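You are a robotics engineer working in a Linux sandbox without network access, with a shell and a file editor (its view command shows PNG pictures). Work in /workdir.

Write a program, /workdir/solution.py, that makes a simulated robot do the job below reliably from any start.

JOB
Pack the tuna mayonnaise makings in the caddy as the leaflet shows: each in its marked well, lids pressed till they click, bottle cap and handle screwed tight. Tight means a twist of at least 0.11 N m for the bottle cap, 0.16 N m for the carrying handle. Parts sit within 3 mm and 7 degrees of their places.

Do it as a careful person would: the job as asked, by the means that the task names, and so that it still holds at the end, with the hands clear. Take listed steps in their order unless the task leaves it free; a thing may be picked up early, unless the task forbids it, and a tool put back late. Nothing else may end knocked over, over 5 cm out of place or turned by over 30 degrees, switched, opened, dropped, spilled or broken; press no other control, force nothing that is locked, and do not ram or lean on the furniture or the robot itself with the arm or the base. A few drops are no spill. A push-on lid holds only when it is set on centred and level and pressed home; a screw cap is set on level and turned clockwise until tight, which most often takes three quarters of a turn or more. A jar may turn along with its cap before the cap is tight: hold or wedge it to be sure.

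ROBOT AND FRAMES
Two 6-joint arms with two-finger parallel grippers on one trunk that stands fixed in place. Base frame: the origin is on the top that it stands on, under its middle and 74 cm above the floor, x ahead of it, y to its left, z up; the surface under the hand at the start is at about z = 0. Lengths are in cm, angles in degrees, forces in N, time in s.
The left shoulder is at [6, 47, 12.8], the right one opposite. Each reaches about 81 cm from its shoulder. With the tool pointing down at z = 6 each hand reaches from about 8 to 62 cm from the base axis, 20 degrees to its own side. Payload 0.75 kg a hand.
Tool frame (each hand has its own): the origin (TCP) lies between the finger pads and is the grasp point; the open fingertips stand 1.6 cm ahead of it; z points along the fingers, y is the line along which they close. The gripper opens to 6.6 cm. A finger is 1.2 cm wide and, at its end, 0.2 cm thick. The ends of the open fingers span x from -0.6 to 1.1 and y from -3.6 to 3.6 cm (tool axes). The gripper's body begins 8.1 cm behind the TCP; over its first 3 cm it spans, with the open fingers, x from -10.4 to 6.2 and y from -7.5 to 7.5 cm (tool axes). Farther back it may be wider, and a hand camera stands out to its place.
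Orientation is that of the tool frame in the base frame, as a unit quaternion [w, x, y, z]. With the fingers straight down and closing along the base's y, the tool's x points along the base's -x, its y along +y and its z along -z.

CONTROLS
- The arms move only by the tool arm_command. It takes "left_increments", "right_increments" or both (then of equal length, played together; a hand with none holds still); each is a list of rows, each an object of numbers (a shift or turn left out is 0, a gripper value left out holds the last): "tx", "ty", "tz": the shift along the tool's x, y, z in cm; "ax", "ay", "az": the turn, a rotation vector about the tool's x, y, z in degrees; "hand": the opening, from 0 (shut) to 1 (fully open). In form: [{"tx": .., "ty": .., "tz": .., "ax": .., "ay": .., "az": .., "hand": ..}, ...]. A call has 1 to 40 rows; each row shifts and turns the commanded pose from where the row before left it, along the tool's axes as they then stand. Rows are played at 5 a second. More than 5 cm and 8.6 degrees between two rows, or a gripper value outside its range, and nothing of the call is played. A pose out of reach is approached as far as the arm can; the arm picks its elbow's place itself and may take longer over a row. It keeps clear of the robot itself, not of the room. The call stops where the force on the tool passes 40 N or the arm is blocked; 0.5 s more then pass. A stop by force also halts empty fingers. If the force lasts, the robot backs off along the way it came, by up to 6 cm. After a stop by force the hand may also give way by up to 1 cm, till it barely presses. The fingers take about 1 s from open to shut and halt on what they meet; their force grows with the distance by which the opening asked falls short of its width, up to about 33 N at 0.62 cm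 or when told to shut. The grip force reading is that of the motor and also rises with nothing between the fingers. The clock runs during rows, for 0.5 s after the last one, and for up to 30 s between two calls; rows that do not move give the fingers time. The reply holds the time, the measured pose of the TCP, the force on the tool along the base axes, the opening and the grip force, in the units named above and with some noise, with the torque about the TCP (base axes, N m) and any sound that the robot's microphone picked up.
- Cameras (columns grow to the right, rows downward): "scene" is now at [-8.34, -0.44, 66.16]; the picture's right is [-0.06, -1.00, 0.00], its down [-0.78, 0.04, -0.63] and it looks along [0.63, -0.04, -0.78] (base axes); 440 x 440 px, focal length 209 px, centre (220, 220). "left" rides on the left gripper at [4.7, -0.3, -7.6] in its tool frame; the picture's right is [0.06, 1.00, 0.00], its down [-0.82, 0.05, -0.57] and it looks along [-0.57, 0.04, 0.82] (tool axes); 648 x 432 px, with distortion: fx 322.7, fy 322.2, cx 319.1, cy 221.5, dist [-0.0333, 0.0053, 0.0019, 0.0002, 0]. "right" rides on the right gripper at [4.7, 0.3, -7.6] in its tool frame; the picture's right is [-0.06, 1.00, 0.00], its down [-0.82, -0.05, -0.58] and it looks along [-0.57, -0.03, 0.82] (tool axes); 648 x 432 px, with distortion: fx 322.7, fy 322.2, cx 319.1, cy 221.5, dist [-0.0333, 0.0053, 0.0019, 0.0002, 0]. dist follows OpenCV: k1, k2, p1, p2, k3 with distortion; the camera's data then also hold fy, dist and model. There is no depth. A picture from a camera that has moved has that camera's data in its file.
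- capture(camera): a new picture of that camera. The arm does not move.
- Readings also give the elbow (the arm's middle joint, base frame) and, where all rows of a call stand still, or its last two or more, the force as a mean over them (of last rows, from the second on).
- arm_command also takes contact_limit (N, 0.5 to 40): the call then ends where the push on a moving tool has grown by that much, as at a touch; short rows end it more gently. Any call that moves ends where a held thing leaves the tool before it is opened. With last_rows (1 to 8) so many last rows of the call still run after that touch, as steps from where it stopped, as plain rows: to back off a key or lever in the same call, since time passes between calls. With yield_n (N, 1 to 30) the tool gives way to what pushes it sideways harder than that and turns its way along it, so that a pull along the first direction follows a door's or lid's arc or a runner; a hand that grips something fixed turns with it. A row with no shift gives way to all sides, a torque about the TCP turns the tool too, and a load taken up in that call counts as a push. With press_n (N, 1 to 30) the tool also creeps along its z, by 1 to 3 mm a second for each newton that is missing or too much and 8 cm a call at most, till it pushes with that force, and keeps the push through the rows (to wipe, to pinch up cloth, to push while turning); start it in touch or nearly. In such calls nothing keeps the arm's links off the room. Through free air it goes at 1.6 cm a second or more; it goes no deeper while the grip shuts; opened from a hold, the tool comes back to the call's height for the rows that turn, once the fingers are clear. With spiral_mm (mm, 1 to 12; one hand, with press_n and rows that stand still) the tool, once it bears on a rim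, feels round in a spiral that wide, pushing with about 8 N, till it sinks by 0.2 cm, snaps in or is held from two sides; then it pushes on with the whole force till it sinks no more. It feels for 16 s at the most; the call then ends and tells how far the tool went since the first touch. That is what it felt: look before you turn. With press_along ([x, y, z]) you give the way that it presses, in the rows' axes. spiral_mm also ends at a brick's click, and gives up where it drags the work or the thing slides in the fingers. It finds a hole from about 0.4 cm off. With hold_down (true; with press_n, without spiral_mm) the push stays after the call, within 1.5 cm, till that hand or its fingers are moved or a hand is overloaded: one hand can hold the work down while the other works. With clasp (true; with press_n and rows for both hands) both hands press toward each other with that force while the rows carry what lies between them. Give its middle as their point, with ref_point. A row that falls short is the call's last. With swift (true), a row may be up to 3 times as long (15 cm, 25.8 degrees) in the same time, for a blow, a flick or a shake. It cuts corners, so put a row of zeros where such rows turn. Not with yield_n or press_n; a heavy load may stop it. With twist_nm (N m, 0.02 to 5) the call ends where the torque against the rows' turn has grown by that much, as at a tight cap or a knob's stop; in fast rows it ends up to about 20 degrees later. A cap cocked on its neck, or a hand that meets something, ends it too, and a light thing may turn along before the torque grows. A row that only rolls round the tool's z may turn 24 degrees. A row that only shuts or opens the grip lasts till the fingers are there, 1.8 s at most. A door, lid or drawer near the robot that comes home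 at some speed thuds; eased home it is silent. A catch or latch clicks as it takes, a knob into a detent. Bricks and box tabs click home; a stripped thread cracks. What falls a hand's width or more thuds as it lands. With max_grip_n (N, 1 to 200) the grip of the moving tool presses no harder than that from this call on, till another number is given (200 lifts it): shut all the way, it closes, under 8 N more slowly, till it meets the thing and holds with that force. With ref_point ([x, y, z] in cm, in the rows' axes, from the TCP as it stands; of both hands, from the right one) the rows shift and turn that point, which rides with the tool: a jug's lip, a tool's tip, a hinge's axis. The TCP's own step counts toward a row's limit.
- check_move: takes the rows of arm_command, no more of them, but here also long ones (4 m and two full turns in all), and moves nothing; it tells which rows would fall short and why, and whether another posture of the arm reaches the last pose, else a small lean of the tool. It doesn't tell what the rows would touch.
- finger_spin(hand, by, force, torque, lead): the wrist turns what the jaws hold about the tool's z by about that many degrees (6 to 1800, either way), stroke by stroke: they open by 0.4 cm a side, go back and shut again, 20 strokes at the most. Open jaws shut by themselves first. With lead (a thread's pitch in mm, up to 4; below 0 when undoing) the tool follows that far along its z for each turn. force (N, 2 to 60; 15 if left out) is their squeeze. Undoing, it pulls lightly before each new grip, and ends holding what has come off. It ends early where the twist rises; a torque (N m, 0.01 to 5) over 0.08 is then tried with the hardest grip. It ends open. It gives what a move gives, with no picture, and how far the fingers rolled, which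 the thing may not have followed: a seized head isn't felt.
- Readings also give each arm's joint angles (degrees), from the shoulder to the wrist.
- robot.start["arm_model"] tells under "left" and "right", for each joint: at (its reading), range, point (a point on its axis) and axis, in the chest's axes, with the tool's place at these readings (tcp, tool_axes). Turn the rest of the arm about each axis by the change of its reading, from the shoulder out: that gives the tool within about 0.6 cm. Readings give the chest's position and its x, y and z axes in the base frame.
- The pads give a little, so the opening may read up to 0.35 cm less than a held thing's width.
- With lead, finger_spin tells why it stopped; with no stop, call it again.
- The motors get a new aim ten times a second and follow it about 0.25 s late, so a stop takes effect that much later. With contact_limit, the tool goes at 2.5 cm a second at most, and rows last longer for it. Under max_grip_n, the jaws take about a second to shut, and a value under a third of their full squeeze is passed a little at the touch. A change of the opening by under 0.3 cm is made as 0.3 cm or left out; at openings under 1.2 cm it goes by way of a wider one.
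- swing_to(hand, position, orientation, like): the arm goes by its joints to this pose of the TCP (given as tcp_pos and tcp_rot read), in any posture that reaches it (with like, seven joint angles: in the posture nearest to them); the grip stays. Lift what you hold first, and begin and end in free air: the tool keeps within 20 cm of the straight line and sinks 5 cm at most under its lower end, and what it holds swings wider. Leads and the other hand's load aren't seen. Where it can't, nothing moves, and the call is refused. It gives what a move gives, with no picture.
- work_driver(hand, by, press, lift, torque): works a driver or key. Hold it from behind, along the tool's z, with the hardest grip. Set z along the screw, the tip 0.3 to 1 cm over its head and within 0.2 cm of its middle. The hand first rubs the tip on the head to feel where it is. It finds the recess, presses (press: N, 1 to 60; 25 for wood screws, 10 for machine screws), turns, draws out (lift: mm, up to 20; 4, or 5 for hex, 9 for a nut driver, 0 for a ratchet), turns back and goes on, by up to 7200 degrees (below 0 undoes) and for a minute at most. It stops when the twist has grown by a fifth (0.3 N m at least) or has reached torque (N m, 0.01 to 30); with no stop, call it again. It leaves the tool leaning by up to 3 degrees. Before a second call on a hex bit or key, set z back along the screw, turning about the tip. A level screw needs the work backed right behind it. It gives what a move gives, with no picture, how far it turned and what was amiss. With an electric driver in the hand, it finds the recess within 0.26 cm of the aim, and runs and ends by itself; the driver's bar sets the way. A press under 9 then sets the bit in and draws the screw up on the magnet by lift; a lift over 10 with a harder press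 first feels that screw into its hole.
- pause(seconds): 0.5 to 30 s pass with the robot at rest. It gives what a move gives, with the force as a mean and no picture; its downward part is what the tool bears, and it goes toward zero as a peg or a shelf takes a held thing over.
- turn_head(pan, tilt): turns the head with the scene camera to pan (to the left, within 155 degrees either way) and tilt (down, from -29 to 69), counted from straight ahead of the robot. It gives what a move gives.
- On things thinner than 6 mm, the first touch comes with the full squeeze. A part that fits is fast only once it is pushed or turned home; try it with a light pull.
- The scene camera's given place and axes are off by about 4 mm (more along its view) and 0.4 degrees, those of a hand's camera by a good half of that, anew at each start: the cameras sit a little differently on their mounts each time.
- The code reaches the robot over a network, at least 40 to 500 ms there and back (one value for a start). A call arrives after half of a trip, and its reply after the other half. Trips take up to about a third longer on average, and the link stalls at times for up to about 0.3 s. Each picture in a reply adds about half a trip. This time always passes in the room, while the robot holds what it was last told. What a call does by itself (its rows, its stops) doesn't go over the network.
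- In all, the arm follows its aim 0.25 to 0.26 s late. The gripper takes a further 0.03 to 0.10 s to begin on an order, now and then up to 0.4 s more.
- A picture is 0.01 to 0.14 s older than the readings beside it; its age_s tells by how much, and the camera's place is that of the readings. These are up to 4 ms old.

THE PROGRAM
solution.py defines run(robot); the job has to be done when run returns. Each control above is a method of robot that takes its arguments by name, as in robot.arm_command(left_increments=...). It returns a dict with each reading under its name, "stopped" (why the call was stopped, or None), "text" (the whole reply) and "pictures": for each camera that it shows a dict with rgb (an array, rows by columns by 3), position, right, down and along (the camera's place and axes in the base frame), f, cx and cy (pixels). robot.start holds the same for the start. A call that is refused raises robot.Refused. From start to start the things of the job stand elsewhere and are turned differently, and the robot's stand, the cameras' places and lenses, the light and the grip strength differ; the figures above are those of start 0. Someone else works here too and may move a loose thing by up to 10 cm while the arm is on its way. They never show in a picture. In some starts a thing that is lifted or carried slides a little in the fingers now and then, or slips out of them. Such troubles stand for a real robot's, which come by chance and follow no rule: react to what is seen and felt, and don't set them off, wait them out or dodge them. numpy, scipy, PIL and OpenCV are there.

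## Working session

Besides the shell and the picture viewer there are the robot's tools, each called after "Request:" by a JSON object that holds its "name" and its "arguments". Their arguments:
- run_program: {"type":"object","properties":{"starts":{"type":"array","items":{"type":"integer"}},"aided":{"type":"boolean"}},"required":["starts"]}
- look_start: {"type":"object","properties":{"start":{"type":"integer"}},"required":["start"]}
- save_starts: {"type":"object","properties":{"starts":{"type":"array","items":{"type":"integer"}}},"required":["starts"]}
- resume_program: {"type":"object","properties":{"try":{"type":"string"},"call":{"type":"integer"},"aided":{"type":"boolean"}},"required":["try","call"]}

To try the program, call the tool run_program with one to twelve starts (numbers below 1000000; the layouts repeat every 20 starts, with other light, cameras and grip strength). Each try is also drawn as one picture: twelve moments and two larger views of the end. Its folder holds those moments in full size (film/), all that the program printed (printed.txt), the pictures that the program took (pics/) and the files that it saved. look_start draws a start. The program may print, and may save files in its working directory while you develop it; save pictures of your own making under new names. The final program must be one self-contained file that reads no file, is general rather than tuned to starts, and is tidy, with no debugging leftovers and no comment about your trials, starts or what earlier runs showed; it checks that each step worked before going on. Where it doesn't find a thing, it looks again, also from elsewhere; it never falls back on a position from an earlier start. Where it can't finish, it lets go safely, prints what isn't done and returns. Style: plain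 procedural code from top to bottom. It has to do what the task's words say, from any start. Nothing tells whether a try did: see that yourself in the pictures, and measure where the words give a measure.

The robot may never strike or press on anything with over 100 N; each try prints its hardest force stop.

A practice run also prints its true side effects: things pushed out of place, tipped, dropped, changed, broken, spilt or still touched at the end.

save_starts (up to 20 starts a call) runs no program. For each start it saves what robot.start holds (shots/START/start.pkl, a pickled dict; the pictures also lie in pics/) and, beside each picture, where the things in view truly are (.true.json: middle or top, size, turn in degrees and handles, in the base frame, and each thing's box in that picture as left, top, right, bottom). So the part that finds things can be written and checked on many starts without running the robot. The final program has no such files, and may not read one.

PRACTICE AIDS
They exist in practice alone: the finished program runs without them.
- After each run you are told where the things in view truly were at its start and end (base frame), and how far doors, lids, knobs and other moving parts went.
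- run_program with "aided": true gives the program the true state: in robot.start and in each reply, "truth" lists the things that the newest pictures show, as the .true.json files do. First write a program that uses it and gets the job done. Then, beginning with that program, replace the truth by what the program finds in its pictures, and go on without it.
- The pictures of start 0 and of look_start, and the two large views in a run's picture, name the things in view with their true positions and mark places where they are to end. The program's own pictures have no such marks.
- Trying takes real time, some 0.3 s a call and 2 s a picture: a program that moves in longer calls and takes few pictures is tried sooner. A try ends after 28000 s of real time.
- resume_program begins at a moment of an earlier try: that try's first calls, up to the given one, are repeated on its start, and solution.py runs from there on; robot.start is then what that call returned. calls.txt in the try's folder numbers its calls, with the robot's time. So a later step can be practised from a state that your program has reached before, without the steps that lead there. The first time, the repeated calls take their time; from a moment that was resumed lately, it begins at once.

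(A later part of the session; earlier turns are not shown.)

Request:
{"name": "run_program", "arguments": {"starts": [1], "aided": true}}

```text
start 1: the program ran to its end; ended at 37 s after 32 calls; force stops 0; side effects: none; picture: runs/003_start1/film.png
truly, at the start (base frame, cm): red tomato pot middle [35.8, 34.0, 3.6], turned 33.0 degrees; yellow tuna pot middle [23.6, -21.8, 3.6], turned -69.0 degrees; green cucumber pot middle [49.4, 34.0, 3.6], turned -107.0 degrees; purple olive pot middle [29.8, -37.2, 3.6], turned -177.0 degrees; blue mayonnaise pot middle [38.4, 14.5, 3.6], turned -161.0 degrees; lemon juice bottle middle [54.1, 26.6, 4.3], turned 103.0 degrees; pot lid middle [48.8, -32.1, 1.8], turned 156.0 degrees; pot lid middle [38.8, -38.3, 1.8], turned 8.0 degrees; pot lid middle [42.2, 25.5, 1.8], turned -153.0 degrees; pot lid middle [47.9, 11.1, 1.8], turned 8.0 degrees; pot lid middle [36.4, -29.9, 1.8], turned -93.0 degrees; bottle cap middle [32.4, -21.4, 2.1], turned -26.0 degrees; carrying handle middle [47.4, 1.7, 2.4], turned -106.0 degrees; wooden caddy middle [31.8, -3.0, 3.4], turned -90.0 degrees; makings board middle [36.0, -3.0, 1.4], turned -90.0 degrees; caddy leaflet middle [63.0, -3.0, 13.3], turned -90.0 degrees
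truly, at the end (base frame, cm): red tomato pot middle [35.8, 34.0, 3.6], turned 33.0 degrees; yellow tuna pot middle [23.6, -21.8, 3.6], turned -69.0 degrees; green cucumber pot middle [49.4, 34.0, 3.6], turned -107.0 degrees; purple olive pot middle [29.8, -37.2, 3.6], turned -177.0 degrees; blue mayonnaise pot middle [38.4, 14.5, 3.6], turned -161.0 degrees; lemon juice bottle middle [54.1, 26.6, 4.3], turned 103.0 degrees; pot lid middle [48.8, -32.1, 1.8], turned 156.0 degrees; pot lid middle [38.8, -38.3, 1.8], turned 8.0 degrees; pot lid middle [42.2, 25.5, 1.8], turned -153.0 degrees; pot lid middle [47.9, 11.1, 1.8], turned 8.0 degrees; pot lid middle [36.4, -29.9, 1.8], turned -93.0 degrees; bottle cap middle [32.4, -21.4, 2.1], turned -26.0 degrees; carrying handle middle [47.4, 1.7, 2.4], turned -106.0 degrees; wooden caddy middle [31.8, -3.0, 3.4], turned -90.0 degrees; makings board middle [36.0, -3.0, 1.4], turned -90.0 degrees; caddy leaflet middle [63.0, -3.0, 13.3], turned -90.0 degrees
[26.0, 19.5, 4.4], 'yaw': -90.0, 'tilt': 0, 'foot_top_z': [1.2, 5.6]}, {'name': 'makings board', 'centre': [36.0, -3.0, 1.4], 'size': [80.0, 30.0, 2.8], 'yaw': -90.0, 'tilt': 0, 'foot_top_z': [0.0, 2.8]}, {'name': 'caddy leaflet', 'centre': [63.0, -3.0, 13.3], 'size': [42.0, 19.3, 26.5], 'yaw': -90.0, 'tilt': 0, 'foot_top_z': [0.0, 26.5]}], 'pictures': {}}
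time_s: 31.2
left_tcp_pos: [29.82, 29.77, 24.91]
left_tcp_rot: [-0.002, -0.001, 1.0, -0.003]
left_force: [2.6, -2.9, 1.1]
left_mean force: [2.35, -2.42, 1.67]
left_moment: [0.02, -0.08, 0.05]
left_gripper_width: 6.61
left_grip_force: 0.0
left_joint angles: [35.6, -12.3, 0.0, 99.4, 0.5, 92.9, 35.7]
left_elbow: [5.5, 47.3, 43.38]
right_tcp_pos: [31.8, -3.05, 16.77]
right_tcp_rot: [0.005, -0.002, 1.0, -0.008]
right_force: [-4.1, -6.6, -2.7]
right_mean force: [-3.76, -5.56, -2.28]
right_moment: [0.02, -0.04, -0.09]
right_gripper_width: 6.61
right_grip_force: 0.1
right_joint angles: [59.9, 32.6, 0.0, 53.8, -0.9, 94.1, 59.6]
right_elbow: [16.6, -28.69, 34.9]
chest position: [0.02, -0.0, 12.78]
chest axes: [[1.0, 0.0, 0.0], [0.0, 1.0, 0.0], [0.0, 0.0, 1.0]]
head pan, tilt: [-1.4, 60.3]
time_s: 37.3
left_tcp_pos: [29.82, 29.77, 24.91]
left_tcp_rot: [-0.002, -0.001, 1.0, -0.003]
left_force: [2.2, -2.8, 1.6]
left_mean force: [2.51, -2.7, 1.52]
left_moment: [0.02, -0.07, 0.06]
left_gripper_width: 6.61
left_grip_force: 0.0
left_joint angles: [35.6, -12.3, 0.0, 99.4, 0.5, 92.9, 35.7]
left_elbow: [5.5, 47.3, 43.38]
right_tcp_pos: [31.91, -2.94, 16.97]
right_tcp_rot: [0.004, -0.002, 1.0, -0.005]
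right_force: [-2.2, -3.1, -1.5]
right_mean force: [-2.28, -3.71, -0.98]
right_moment: [0.03, -0.04, -0.05]
right_gripper_width: 0.04
right_grip_force: 0.1
right_joint angles: [59.8, 32.8, 0.0, 53.0, -0.7, 94.4, 59.5]
right_elbow: [16.69, -28.6, 34.8]
chest position: [0.02, -0.0, 12.78]
chest axes: [[1.0, 0.0, 0.0], [0.0, 1.0, 0.0], [0.0, 0.0, 1.0]]
head pan, tilt: [-1.4, 60.3]
fingers rolled: 0.0
strokes: 0
stopped: the jaws are shut, and hold nothing
['Refused', '__class__', '__copy__', '__deepcopy__', '__delattr__', '__dict__', '__dir__', '__doc__', '__eq__', '__firstlineno__', '__format__', '__ge__', '__getattr__', '__getattribute__', '__getstate__', '__gt__', '__hash__', '__init__', '__init_subclass__', '__le__', '__lt__', '__module__', '__ne__', '__new__', '__reduce__', '__reduce_ex__', '__repr__', '__setattr__', '__sizeof__', '__static_attributes__', '__str__', '__subclasshook__', '__weakref__', '_answer', '_n', 'start']
```

```bash
cd /workdir; cut -c1-700 runs/003_start1/printed.txt | head -75; ls runs/003_start1 runs/003_start1/pics | head -40; cat runs/003_start1/calls.txt | head
```

```text
GO left [30, 30, 25] -> [29.92 29.72 24.92] [-0.34  0.11  0.23] 1.8 None [] [2.7, -2.1, 2.0]
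time_s: 1.8
left_tcp_pos: [29.92, 29.72, 24.92]
left_tcp_rot: [-0.001, -0.002, 1.0, -0.003]
left_force: [2.7, -2.1, 2.0]
left_moment: [0.01, -0.02, 0.07]
left_gripper_width: 6.61
left_grip_force: 0.1
left_joint angles: [35.6, -12.2, 0.0, 99.3, 0.4, 92.8, 35.8]
left_elbow: [5.6, 47.3, 43.39]
right_tcp_pos: [34.67, -23.33, 25.85]
right_tcp_rot: [-0.007, -0.003, 1.0, -0.006]
right_force: [1.3, 1.4, 1.1]
right_moment: [-0.06, 0.05, 0.0]
right_gripper_width: 6.61
right_grip_force: 0.0
right_joint angles: [39.6, 3.5, 0.0, 79.9, 0.0, 97.7, 39.2]
right_elbow: [11.99, -42.1, 42.41]
left joints allow a turn about the tool's z of: [210.0, -140.0]
chest position: [0.02, -0.0, 12.78]
chest axes: [[1.0, 0.0, 0.0], [0.0, 1.0, 0.0], [0.0, 0.0, 1.0]]
head pan, tilt: [-1.4, 60.3]
['stopped', 'text', 'time_s', 'left_tcp_pos', 'left_tcp_rot', 'left_force', 'left_moment', 'left_gripper_width', 'left_grip_force', 'left_joint angles', 'left_elbow', 'right_tcp_pos', 'right_tcp_rot', 'right_force', 'right_moment', 'right_gripper_width', 'right_grip_force', 'right_joint angles', 'right_elbow', "left joints allow a turn about the tool's z of", 'chest position', 'chest axes', 'head pan, tilt', 'truth', 'pictures']
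[{'name': 'red tomato pot', 'centre': [35.8, 34.0, 3.6], 'size': [4.8, 4.8, 4.8], 'yaw': 33.0, 'tilt': 0, 'foot_top_z': [1.2, 6.0]}, {'name': 'yellow tuna pot', 'centre': [23.6, -21.8, 3.6], 'size': [4.8, 4.8, 4.8], 'yaw': -69.0, 'tilt': 0, 'foot_top_z': [1.2, 6.0]}, {'name': 'green cucumber pot', 'centre': [49.4, 34.0, 3.6], 'size': [4.8, 4.8, 4.8], 'yaw': -107.0, 'tilt': 0, 'foot_top_z': [1.2, 6.0]}, {'name': 'purple olive pot', 'centre': [29.8, -37.2, 3.6], 'size': [4.8, 4.8, 4.8], 'yaw': -177.0, 'tilt': 0, 'foot_top_z': [1.2, 6.0]}, {'name': 'blue mayonnaise pot', 'centre': [38.4, 14.5, 3.6], 'size': [4.8, 4.8, 4.8], 'yaw': -161.0, 'tilt': 0, 'foot_top_z': [1.2, 6.0]}, {'name': 'lemon ju
GO right [48, -3, 24] -> [46.   -5.99 23.96] [-0.42  4.13 -0.21] 4.1 None [] [-1.7, -2.9, -1.1]
GO right [54, 6, 24] -> [46.27 -5.71 22.89] [-1.19  4.27  0.09] 5.0 None [] [2.8, 2.5, -0.3]
GO right [54, -12, 24] -> [ 53.7  -12.17  24.2 ] [ 0.35  0.4  -0.51] 6.5 None [] [0.4, 0.5, 0.0]
GO right [54, -12, 32] -> [ 53.49 -12.31  25.83] [ 1.11 -0.43 -0.22] 7.4 None [] [-3.6, -2.9, -0.5]
GO right [54, 6, 32] -> [ 53.49 -12.27  25.91] [ 1.11 -0.43 -0.22] 8.3 None [] [-2.8, -2.7, -0.9]
GO right [32, -3, 16] -> [32.17 -3.05 14.92] [-1.15 -0.46  0.46] 10.8 None [] [3.5, 5.9, 1.3]
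[32.15, -3.05, 14.9] [0.004, -0.003, 1.0, -0.01] 11.7
[32.15, -3.05, 14.9] [0.004, -0.003, 1.0, -0.01] 12.6
[32.15, -3.05, 14.9] [0.004, -0.003, 1.0, -0.01] 13.4
[32.11, -3.1, 14.66] [0.003, -0.002, 1.0, -0.011] 14.4 [5.2, 7.8, 0.9]
[31.95, -3.05, 14.71] [0.003, -0.002, 1.0, -0.011] 15.3 [4.4, 6.0, -0.8]
[31.81, -3.07, 14.74] [0.003, -0.002, 1.0, -0.011] 16.2 [5.2, 7.5, 0.9]
[31.66, -2.99, 14.77] [0.003, -0.002, 1.0, -0.011] 17.1 [5.2, 8.3, 1.3]
[31.4, -3.04, 14.8] [0.003, -0.002, 1.0, -0.011] 17.9 [4.6, 7.0, 2.2]
[31.14, -3.06, 14.79] [0.004, -0.002, 1.0, -0.011] 18.8 [4.4, 8.0, 1.0]
[31.13, -3.06, 14.78] [0.004, -0.002, 1.0, -0.011] 19.7 [2.7, 3.9, 0.1]
[31.11, -3.1, 14.78] [0.003, -0.002, 1.0, -0.012] 20.6 [-0.6, -0.5, -1.8]
[31.13, -3.09, 14.87] [0.003, -0.003, 1.0, -0.012] 21.5 [-1.7, -2.4, -2.6]
[31.33, -3.08, 15.17] [0.005, -0.003, 1.0, -0.01] 22.4 [-2.6, -4.2, -1.8]
[31.57, -3.06, 15.44] [0.005, -0.002, 1.0, -0.007] 23.3 [-3.2, -5.2, -2.5]
[31.77, -3.05, 15.67] [0.006, -0.002, 1.0, -0.005] 24.2 [-4.7, -7.0, -1.3]
[31.8, -3.01, 15.9] [0.006, -0.002, 1.0, -0.005] 25.1 [-3.6, -6.0, -2.7]
[31.82, -2.96, 16.12] [0.006, -0.002, 1.0, -0.006] 26.0 [-4.0, -6.9, -2.4]
[31.84, -3.03, 16.26] [0.006, -0.002, 1.0, -0.006] 26.9 [-3.9, -6.2, -2.1]
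[31.85, -2.95, 16.46] [0.006, -0.002, 1.0, -0.005] 27.8 [-4.4, -6.8, -1.7]
[31.83, -2.99, 16.56] [0.006, -0.002, 1.0, -0.007] 28.7 [-3.9, -6.8, -2.0]
[31.8, -3.05, 16.76] [0.005, -0.002, 1.0, -0.008] 29.6 [-3.8, -4.6, -2.7]
taken ['stopped', 'text', 'taken', 'truth', 'pictures']
{'stopped': None, 'text': 'right hand would fall short: row 1 (row 1: the arm is stretched; short by 52.5 cm and 0.0 degrees; no clear posture reaches the last pose from here)', 'right hand would fall short': 'row 1 (row 1: the arm is stretched; short by 52.5 cm and 0.0 degrees; no clear posture reaches the last pose from here)', 'truth': [{'name': 'red tomato pot', 'centre': [35.8, 34.0, 3.6], 'size': [4.8, 4.8, 4.8], 'yaw': 33.0, 'tilt': 0, 'foot_top_z': [1.2, 6.0]}, {'name': 'yellow tuna pot', 'centre': [23.6, -21.8, 3.6], 'size': [4.8, 4.8, 4.8], 'yaw': -69.0, 'tilt': 0, 'foot_top_z': [1.2, 6.0]}, {'name': 'green cucumber pot', 'centre': [49.4, 34.0, 3.6], 'size': [4.8, 4.8, 4.8], 'yaw':
time_s: 31.2
left_tcp_pos: [29.82, 29.77, 24.91]
left_tcp_rot: [-0.002, -0.001, 1.0, -0.003]
left_force: [2.6, -2.9, 1.1]
left_mean force: [2.35, -2.42, 1.67]
left_moment: [0.02, -0.08, 0.05]
left_gripper_width: 6.61
left_grip_force: 0.0
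left_joint angles: [35.6, -12.3, 0.0, 99.4, 0.5, 92.9, 35.7]
left_elbow: [5.5, 47.3, 43.38]
right_tcp_pos: [31.8, -3.05, 16.77]
right_tcp_rot: [0.005, -0.002, 1.0, -0.008]
right_force: [-4.1, -6.6, -2.7]
right_mean force: [-3.76, -5.56, -2.28]
right_moment: [0.02, -0.04, -0.09]
right_gripper_width: 6.61
right_grip_force: 0.1
right_joint angles: [59.9, 32.6, 0.0, 53.8, -0.9, 94.1, 59.6]
right_elbow: [16.6, -28.69, 34.9]
chest position: [0.02, -0.0, 12.78]
chest axes: [[1.0, 0.0, 0.0], [0.0, 1.0, 0.0], [0.0, 0.0, 1.0]]
head pan, tilt: [-1.4, 60.3]
runs/003_start1:
calls.txt
film
film.png
pics
printed.txt
solution.py

runs/003_start1/pics:
000_left.json
000_left.png
000_right.json
000_right.png
000_scene.json
000_scene.png
034_right.json
034_right.png
1 1.8 s arm_command
2 4.1 s arm_command
3 5.0 s arm_command
4 6.5 s arm_command
5 7.4 s arm_command
6 8.3 s arm_command
7 10.8 s arm_command
8 11.7 s arm_command
9 12.6 s arm_command
10 13.4 s arm_command
```

```bash
cd /workdir && cat > solution.py <<'EOF'
import numpy as np, pickle
from scipy.spatial.transform import Rotation as Rot

def pose(r, h):
    q = r[h+'_tcp_rot']
    return np.array(r[h+'_tcp_pos'], float), Rot.from_quat([q[1], q[2], q[3], q[0]])

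DOWN = Rot.from_matrix(np.diag([-1., 1, -1]))
def rows_to(p0, R0, p1, R1, step=3.0, astep=8.0, hand=None):
    rv = (R0.inv()*R1).as_rotvec(degrees=True)
    n = int(max(1, np.ceil(np.linalg.norm(p1-p0)/step), np.ceil(np.linalg.norm(rv)/astep)))
    rows = []; R = R0
    for i in range(n):
        t = R.inv().apply((p1-p0)/n)
        row = dict(tx=t[0], ty=t[1], tz=t[2], ax=rv[0]/n, ay=rv[1]/n, az=rv[2]/n)
        if hand is not None: row['hand'] = hand
        rows.append({k: float(v) for k, v in row.items()})
        R = R*Rot.from_rotvec(rv/n, degrees=True)
    return rows

def run(robot):
    r = robot.start
    def go(h, p, R, **k):
        nonlocal r
        p0, R0 = pose(r, h)
        r = robot.arm_command(**{h+'_increments': rows_to(p0, R0, np.array(p, float), R, **k)})
        p1, R1 = pose(r, h)
        print('GO', h, p, '->', p1, np.round((R1*R.inv()).as_rotvec(degrees=True), 2), r['time_s'], r['stopped'], list(r['pictures']), r[h+'_force'])
        robot.capture(camera=h)
    E = lambda yaw, lean: Rot.from_euler('z', yaw, degrees=True)*Rot.from_euler('y', -lean, degrees=True)*DOWN
    go('left', [30, 30, 25], DOWN)
    go('right', [48, -8, 24], E(10, 40))
    go('right', [52, -13, 22], E(0, 50))
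    go('right', [54, -13, 16], E(0, 45))
    go('right', [54, -13, 12], E(0, 30))
    go('right', [32, -3, 16], DOWN)
    go('right', [32, -11, 10], DOWN)
    go('right', [44, -11, 10], DOWN)
    go('right', [37, -23, 8], DOWN)
    go('right', [40, -30, 8], DOWN)
    go('right', [30, -30, 25], DOWN)
    go('left', [48, 4, 24], E(-10, 40))
    go('left', [52, 7, 22], E(0, 50))
    go('left', [54, 7, 16], E(0, 45))
    go('left', [54, 7, 12], E(0, 30))
    go('left', [48, 4, 12], E(0, 10))
    go('left', [48, 4, 8], E(-90, 0))
    go('left', [48, 14, 18], E(0, 0))
    go('left', [52, 26, 14], E(0, 0))
    go('left', [46, 26, 12], E(0, 30))
    robot.capture(camera='scene')
EOF
```

```text
(no output)
```

Request:
{"name": "run_program", "arguments": {"starts": [1]}}

```text
start 1: the program ran to its end; ended at 40 s after 41 calls; force stops 0; side effects: none; picture: runs/004_start1/film.png
truly, at the start (base frame, cm): red tomato pot middle [35.8, 34.0, 3.6], turned 33.0 degrees; yellow tuna pot middle [23.6, -21.8, 3.6], turned -69.0 degrees; green cucumber pot middle [49.4, 34.0, 3.6], turned -107.0 degrees; purple olive pot middle [29.8, -37.2, 3.6], turned -177.0 degrees; blue mayonnaise pot middle [38.4, 14.5, 3.6], turned -161.0 degrees; lemon juice bottle middle [54.1, 26.6, 4.3], turned 103.0 degrees; pot lid middle [48.8, -32.1, 1.8], turned 156.0 degrees; pot lid middle [38.8, -38.3, 1.8], turned 8.0 degrees; pot lid middle [42.2, 25.5, 1.8], turned -153.0 degrees; pot lid middle [47.9, 11.1, 1.8], turned 8.0 degrees; pot lid middle [36.4, -29.9, 1.8], turned -93.0 degrees; bottle cap middle [32.4, -21.4, 2.1], turned -26.0 degrees; carrying handle middle [47.4, 1.7, 2.4], turned -106.0 degrees; wooden caddy middle [31.8, -3.0, 3.4],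 turned -90.0 degrees; makings board middle [36.0, -3.0, 1.4], turned -90.0 degrees; caddy leaflet middle [63.0, -3.0, 13.3], turned -90.0 degrees
truly, at the end (base frame, cm): red tomato pot middle [35.8, 34.0, 3.6], turned 33.0 degrees; yellow tuna pot middle [23.6, -21.8, 3.6], turned -69.0 degrees; green cucumber pot middle [49.4, 34.0, 3.6], turned -107.0 degrees; purple olive pot middle [29.8, -37.2, 3.6], turned -177.0 degrees; blue mayonnaise pot middle [38.4, 14.5, 3.6], turned -161.0 degrees; lemon juice bottle middle [54.1, 26.6, 4.3], turned 103.0 degrees; pot lid middle [48.8, -32.1, 1.8], turned 156.0 degrees; pot lid middle [38.8, -38.3, 1.8], turned 8.0 degrees; pot lid middle [42.2, 25.5, 1.8], turned -153.0 degrees; pot lid middle [47.9, 11.1, 1.8], turned 8.0 degrees; pot lid middle [36.4, -29.9, 1.8], turned -93.0 degrees; bottle cap middle [32.4, -21.4, 2.1], turned -26.0 degrees; carrying handle middle [47.4, 1.7, 2.4], turned -106.0 degrees; makings board middle [36.0, -3.0, 1.4], turned -90.0 degrees; caddy leaflet middle [63.0, -3.0, 13.3], turned -90.0 degrees; wooden caddy middle [31.8, -3.0, 3.4], turned -90.0 degrees
GO left [30, 30, 25] -> [29.88 29.72 24.93] [-0.34 -0.11  0.11] 1.8 None [] [2.7, -2.1, 2.2]
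GO right [48, -8, 24] -> [47.61 -8.39 23.51] [-0.83  0.98 -0.25] 4.2 None [] [-3.6, -6.2, -2.7]
GO right [52, -13, 22] -> [ 52.28 -12.27  21.35] [-0.19  0.1   0.67] 5.8 None [] [5.3, 5.9, 0.6]
GO right [54, -13, 16] -> [ 53.92 -13.1   17.54] [ 1.14 -1.31 -0.65] 7.2 None [] [-0.3, 0.4, 1.4]
GO right [54, -13, 12] -> [ 53.85 -13.16  11.38] [-0.31  0.57  0.27] 9.0 None [] [-5.9, -4.8, -0.5]
GO right [32, -3, 16] -> [32.39 -3.38 15.57] [-0.69 -0.46  0.  ] 11.7 None [] [-3.9, -6.4, -3.0]
GO right [32, -11, 10] -> [ 32.   -10.27   9.69] [-0.23  0.46  0.11] 13.5 None [] [4.3, 5.3, -0.3]
GO right [44, -11, 10] -> [ 43.84 -11.38  10.76] [ 0.57  0.11 -0.34] 15.4 None [] [-5.0, -4.6, -0.6]
GO right [37, -23, 8] -> [ 37.19 -22.58   7.92] [0.34 0.34 0.  ] 17.4 None [] [4.0, 3.0, -0.2]
GO right [40, -30, 8] -> [ 40.11 -30.13   7.68] [ 0.11  0.11 -0.11] 19.0 None [] [5.2, 2.7, -1.1]
GO right [30, -30, 25] -> [ 29.42 -30.49  24.68] [-0.34 -0.11  0.46] 21.4 None [] [0.4, -0.3, -2.4]
GO left [48, 4, 24] -> [48.11  4.62 23.74] [0.54 1.05 0.4 ] 24.6 None [] [-4.6, 6.5, -2.6]
GO left [52, 7, 22] -> [51.93  6.49 22.72] [-0.68 -0.57 -0.44] 26.0 None [] [0.8, -2.4, 1.0]
GO left [54, 7, 16] -> [53.93  7.01 15.94] [ 0.06 -0.54  0.15] 27.6 None [] [-1.5, 0.5, 1.9]
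GO left [54, 7, 12] -> [54.04  7.28 11.57] [0.47 0.34 0.01] 28.9 None [] [-6.9, 7.0, -1.6]
GO left [48, 4, 12] -> [49.07  4.51 11.4 ] [ 0.22 -2.17  0.13] 30.5 None [] [2.5, -2.2, 1.0]
GO left [48, 4, 8] -> [47.91  3.98  9.95] [-4.39 -4.23 41.09] 32.9 None [] [-2.6, 2.4, 0.6]
GO left [48, 14, 18] -> [48.37 13.96 16.9 ] [ 0.23  0.46 -0.69] 35.2 None [] [8.0, -7.3, 1.9]
GO left [52, 26, 14] -> [51.74 26.22 14.11] [-0.46  0.57  0.69] 37.3 None [] [6.7, -3.1, 1.1]
GO left [46, 26, 12] -> [46.12 26.09 12.27] [-0.25 -0.16  0.05] 39.1 None [] [4.1, -2.6, -0.6]
```

```bash
cd /workdir && ls runs/004_start1/pics/*.png | xargs -n1 basename | tr '\n' ' '; cat > mont.py <<'EOF'
import sys, cv2, numpy as np, os
def mont(files, out='v/a.png', cols=3, scale=1.0, rot=True):
    ims=[]
    for f in files:
        im=cv2.imread(f) if isinstance(f,str) else f
        if isinstance(f,str) and rot and 'scene' not in f and 'film' not in f: im=np.ascontiguousarray(im[::-1,::-1])
        if scale!=1: im=cv2.resize(im,None,fx=scale,fy=scale,interpolation=cv2.INTER_CUBIC if scale>1 else cv2.INTER_AREA)
        if isinstance(f,str): cv2.putText(im,os.path.basename(f)[:-4],(5,18),0,0.55,(0,255,255),2)
        ims.append(im)
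    H=max(i.shape[0] for i in ims); W=max(i.shape[1] for i in ims)
    rows=(len(ims)+cols-1)//cols
    o=np.zeros((rows*H,min(cols,len(ims))*W,3),np.uint8)
    for k,i in enumerate(ims):
        o[k//cols*H:k//cols*H+i.shape[0],k%cols*W:k%cols*W+i.shape[1]]=i
    cv2.imwrite(out,o)
if __name__=='__main__':
    mont(sys.argv[4:],sys.argv[1],int(sys.argv[2]),float(sys.argv[3]))
EOF
P=runs/004_start1/pics; python3 mont.py v/a.png 2 1.5 $(ls $P/*_right.png | sed -n '2,3p') $(ls $P/*_left.png | sed -n '3,4p')
```

```text
000_left.png 000_right.png 000_scene.png 002_left.png 004_right.png 007_right.png 009_right.png 011_right.png 014_right.png 016_right.png 018_right.png 021_right.png 023_right.png 025_right.png 028_left.png 030_left.png 032_left.png 034_left.png 037_left.png 039_left.png 041_left.png 044_left.png 046_left.png 047_scene.png 
```

View /workdir/v/a.png

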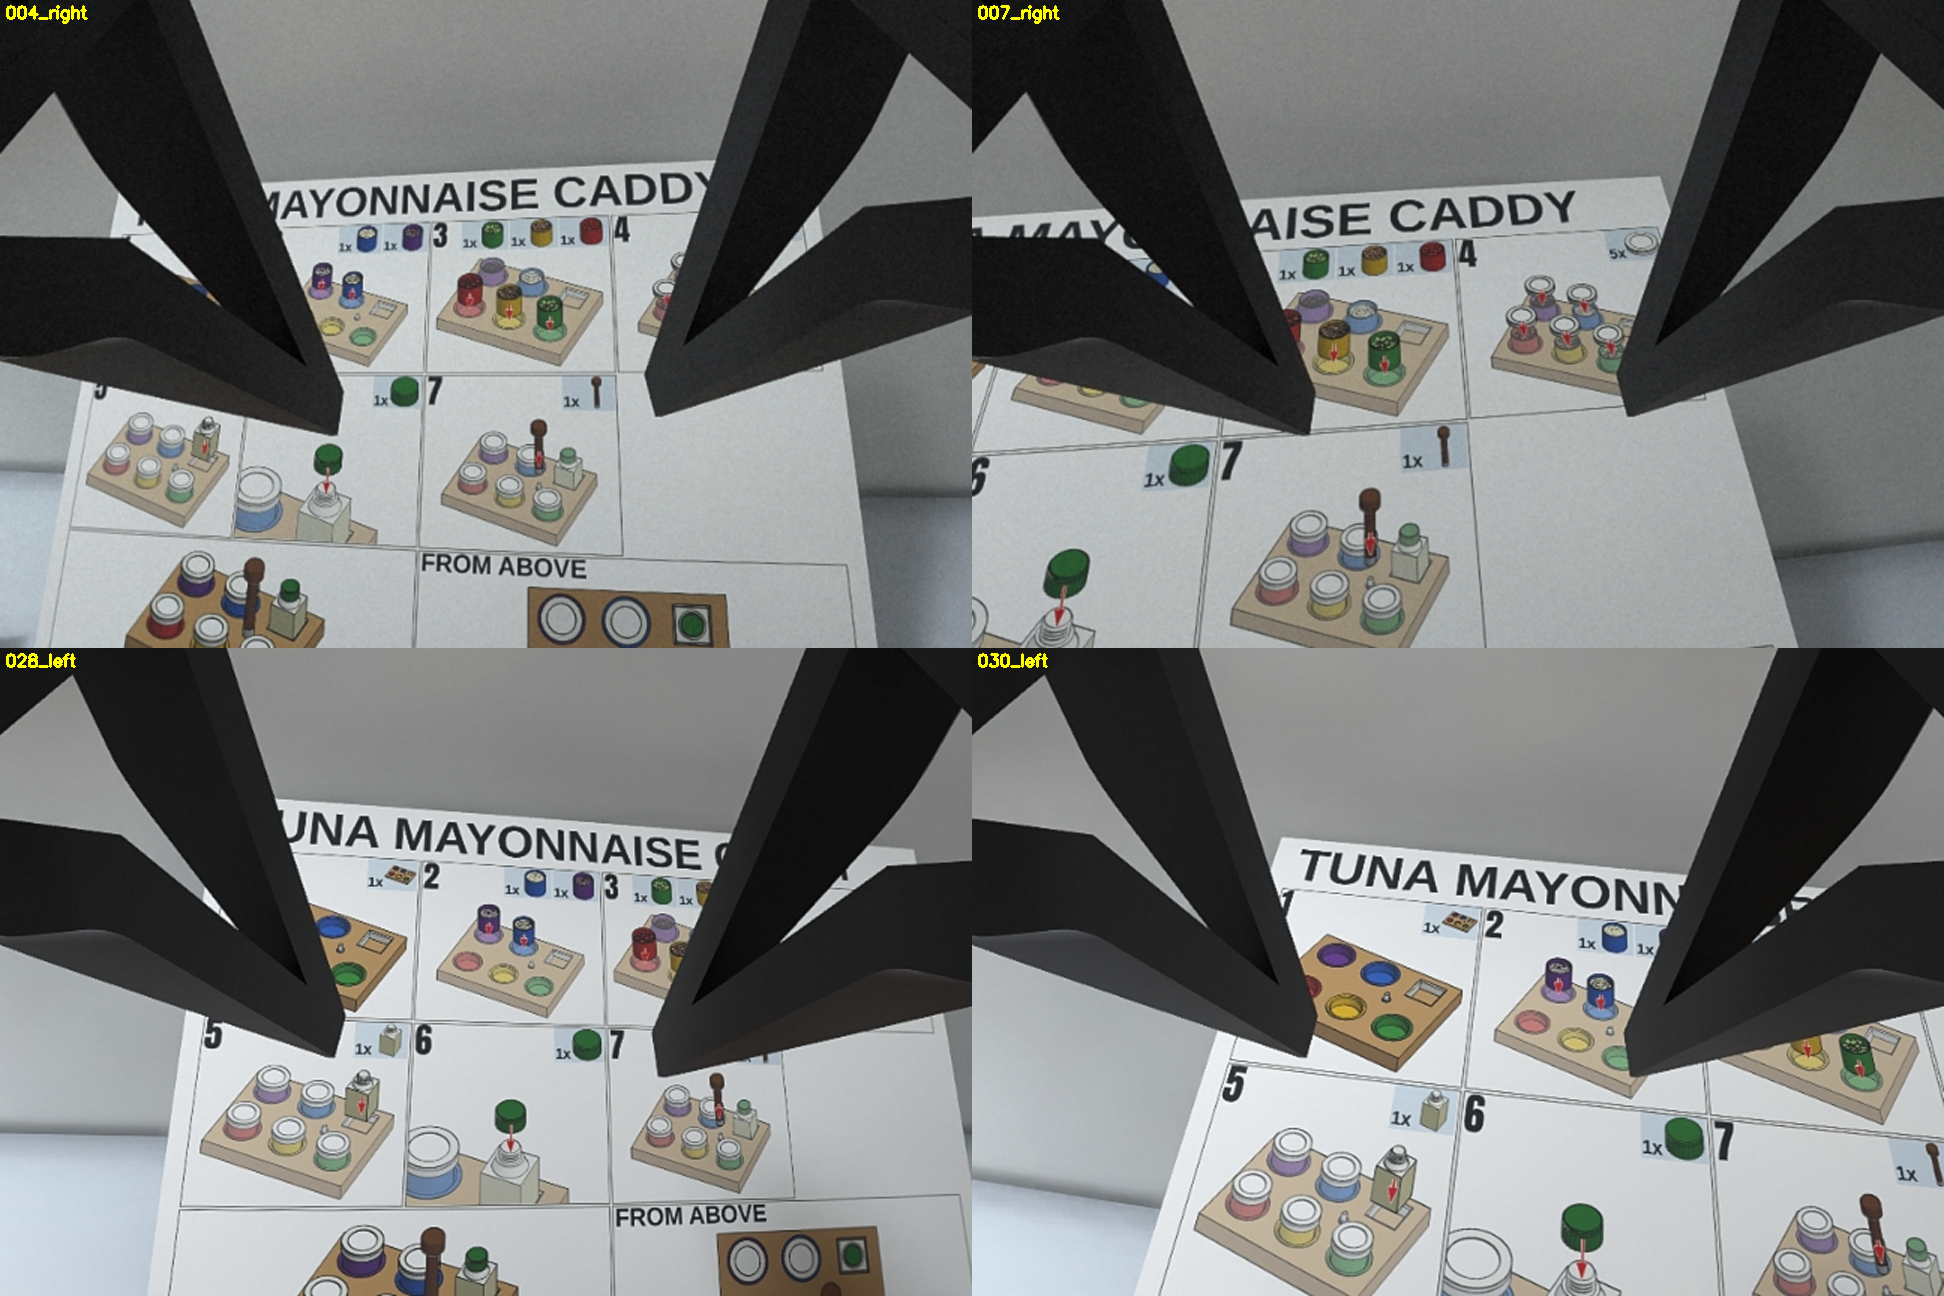

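```bash
cd /workdir && P=runs/004_start1/pics; python3 mont.py v/a.png 2 1.4 $P/014_right.png $P/016_right.png $P/018_right.png $P/021_right.png $P/037_left.png $P/046_left.png
```

```text
(no output)
```

View /workdir/v/a.png

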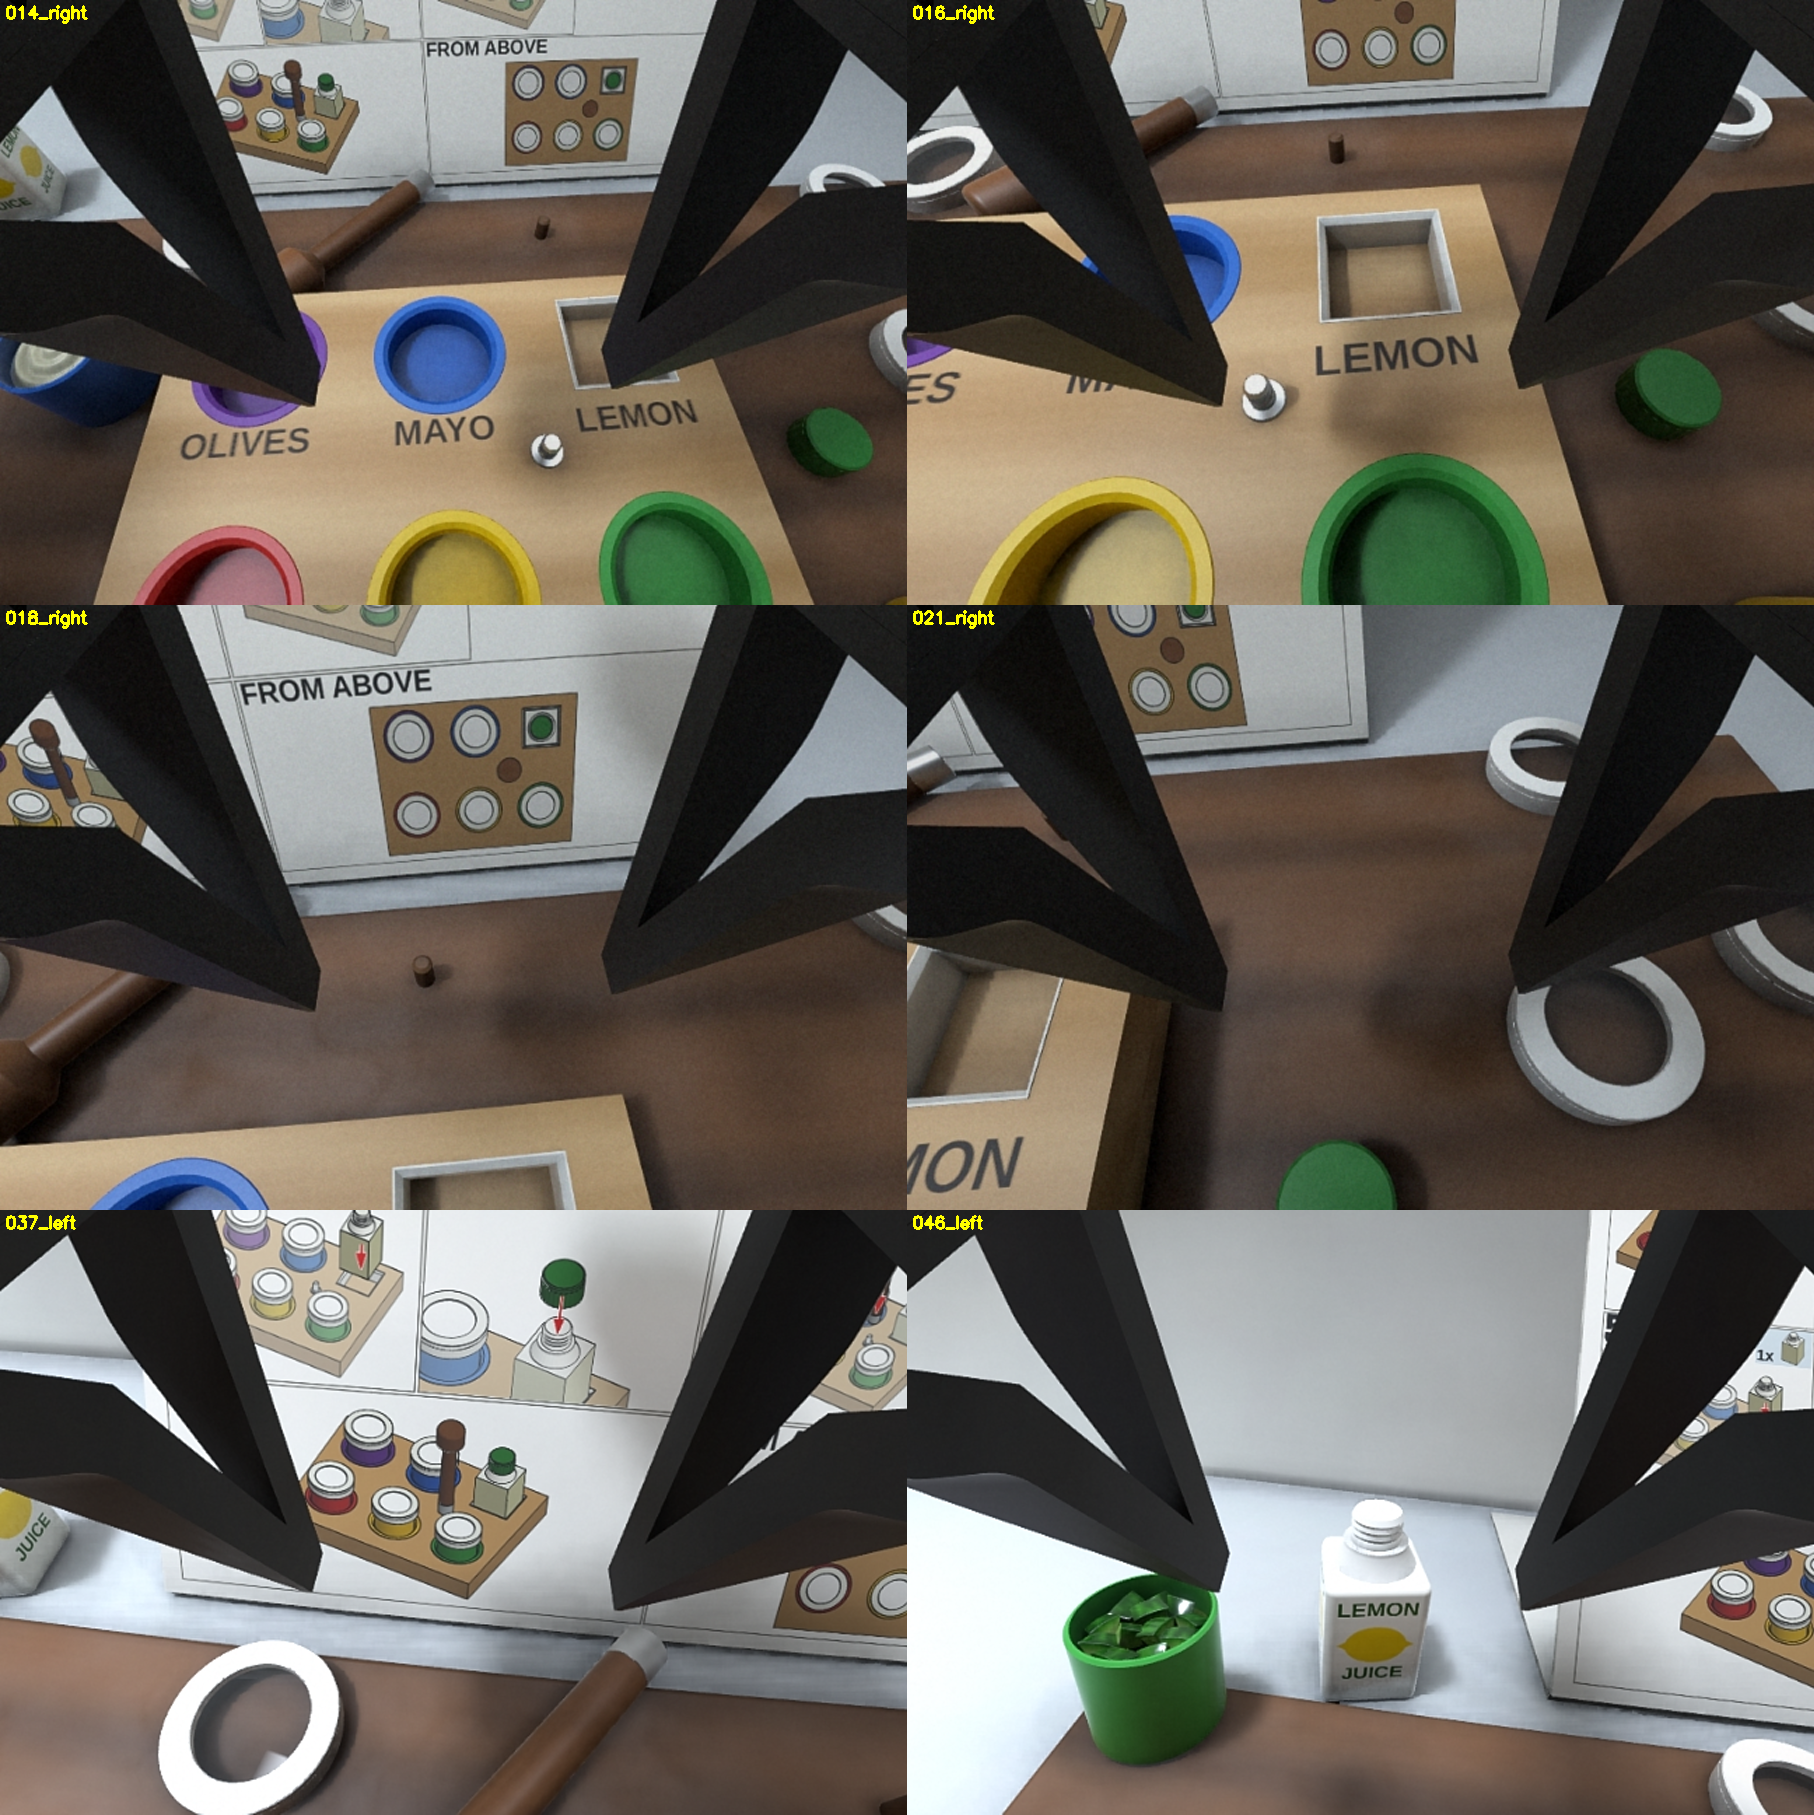

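```bash
cd /workdir && df -h . /tmp | cat
cat > kin.py <<'EOF'
import numpy as np
from scipy.spatial.transform import Rotation as Rot
SIGN = {'left': -1.0, 'right': 1.0}
def rx(a): c, s = np.cos(np.radians(a)), np.sin(np.radians(a)); return np.array([[1, 0, 0], [0, c, -s], [0, s, c]])
def ry(a): c, s = np.cos(np.radians(a)), np.sin(np.radians(a)); return np.array([[c, 0, s], [0, 1, 0], [-s, 0, c]])
def rz(a): c, s = np.cos(np.radians(a)), np.sin(np.radians(a)); return np.array([[c, -s, 0], [s, c, 0], [0, 0, 1]])
DOWN = np.diag([-1., 1, -1])
L1 = np.hypot(30, 6); A1 = np.degrees(np.arctan2(6, 30)); L2 = 30.0; L3 = 20.0
def shoulder(h): return np.array([6, -47*SIGN[h], 12.8])
def fk(h, q):
    s = SIGN[h]
    R = rz(s*q[0])@ry(q[1]); p = shoulder(h)+R@[6, 0, 30]
    R = R@ry(q[2]); p = p+R@[0, 0, L2]
    R = R@rz(s*q[3])@ry(q[4])@rz(s*q[5])
    return p+R@[0, 0, L3], R
def ik(h, p, R):
    s = SIGN[h]; w = p-R[:, 2]*L3-shoulder(h); d = np.linalg.norm(w)
    if d > L1+L2: return None
    head = np.degrees(np.arctan2(w[1], w[0])); a = np.degrees(np.arctan2(np.hypot(w[0], w[1]), w[2]))
    b = np.degrees(np.arccos((L1**2+d*d-L2**2)/(2*L1*d))); c = np.degrees(np.arccos((L2**2+d*d-L1**2)/(2*L2*d)))
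    M = (rz(head)@ry(a+c)).T@R
    return np.array([s*head, a-b-A1, b+c+A1, s*np.degrees(np.arctan2(M[1, 2], M[0, 2])), np.degrees(np.arccos(M[2, 2])), s*np.degrees(np.arctan2(M[2, 1], -M[2, 0]))])
def pose(r, h):
    q = r[h+'_tcp_rot']
    return np.array(r[h+'_tcp_pos'], float), Rot.from_quat([q[1], q[2], q[3], q[0]]).as_matrix()
def rows_to(p0, R0, p1, R1, step=3.0, astep=8.0, hand=None):
    rv = Rot.from_matrix(R0.T@R1).as_rotvec(degrees=True)
    n = int(max(1, np.ceil(np.linalg.norm(p1-p0)/step), np.ceil(np.linalg.norm(rv)/astep)))
    rows = []; R = R0
    for i in range(n):
        t = R.T@((p1-p0)/n)
        row = dict(tx=t[0], ty=t[1], tz=t[2], ax=rv[0]/n, ay=rv[1]/n, az=rv[2]/n)
        if hand is not None: row['hand'] = hand
        rows.append({k: float(v) for k, v in row.items()})
        R = R@Rot.from_rotvec(rv/n, degrees=True).as_matrix()
    return rows
EOF
cat kin.py > solution.py; cat >> solution.py <<'EOF'
import pickle
def run(robot):
    r = robot.start
    rng = np.random.default_rng(1)
    log = []
    cmd = {h: pose(r, h) for h in SIGN}
    cy = [t for t in r['truth'] if 'wooden' in t['name']][0]['centre'][1]
    def go(h, p, R, shot=True):
        nonlocal r
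        r = robot.arm_command(**{h+'_increments': rows_to(*cmd[h], np.array(p, float), R)})
        cmd[h] = (np.array(p, float), R)
        e = dict(h=h, cmd=cmd[h], r={k: v for k, v in r.items() if k not in ('truth', 'pictures')})
        if shot:
            e['pic'] = robot.capture(camera=h)['pictures'][h]
        log.append(e)
    for h in ['right', 'left']:
        s = SIGN[h]
        o = 'left' if h == 'right' else 'right'
        go(o, [28, 36*s, 24], DOWN, False)
        n = 0
        while n < 36:
            yaw = s*rng.uniform(-70, 110); lean = rng.uniform(-12, 25); side = rng.uniform(-8, 8)
            R = rz(yaw)@ry(-lean)@rx(side)@DOWN
            target = np.array([31.75, cy, 4.2])+rng.uniform(-3, 3, 3)*[1, 1, 0]
            look = R@np.array([-0.35, 0, 0.94])
            p = target-look*rng.uniform(15, 28)-R@np.array([4.7, 0, -7.6])
            q = ik(h, p, R)
            if q is None or p[2] < 11 or q[2] < 30 or q[4] > 120 or abs(q[5]) > 150 or p[0] > 44 or p[0] < 20: continue
            qs = [ik(h, cmd[h][0]*(1-t)+p*t, cmd[h][1]@Rot.from_rotvec(t*Rot.from_matrix(cmd[h][1].T@R).as_rotvec()).as_matrix()) for t in np.linspace(0, 1, 8)]
            if any(x is None or abs(x[5]) > 160 or x[4] > 122 for x in qs): continue
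            go(h, p, R); n += 1
            if n % 6 == 0:
                for k in range(2):
                    dq = rng.choice([-1, 1], 6)*[1.5, 1, 1, 3, 3, 3]
                    go(h, *fk(h, q+dq), False)
                    go(h, p, R)
        go(h, [30, -20*s, 24], DOWN, False)
    go('left', [28, 36, 24], DOWN, False)
    robot.capture(camera='scene')
    pickle.dump(dict(log=log, truth=robot.start['truth'], start={k: v for k, v in robot.start.items() if k != 'pictures'}), open('log.pkl', 'wb'))
EOF
```

```text
Filesystem      Size  Used Avail Use% Mounted on
/dev/vda        252G  1.4G   80G   2% /
/dev/vda        252G  1.4G   80G   2% /
```

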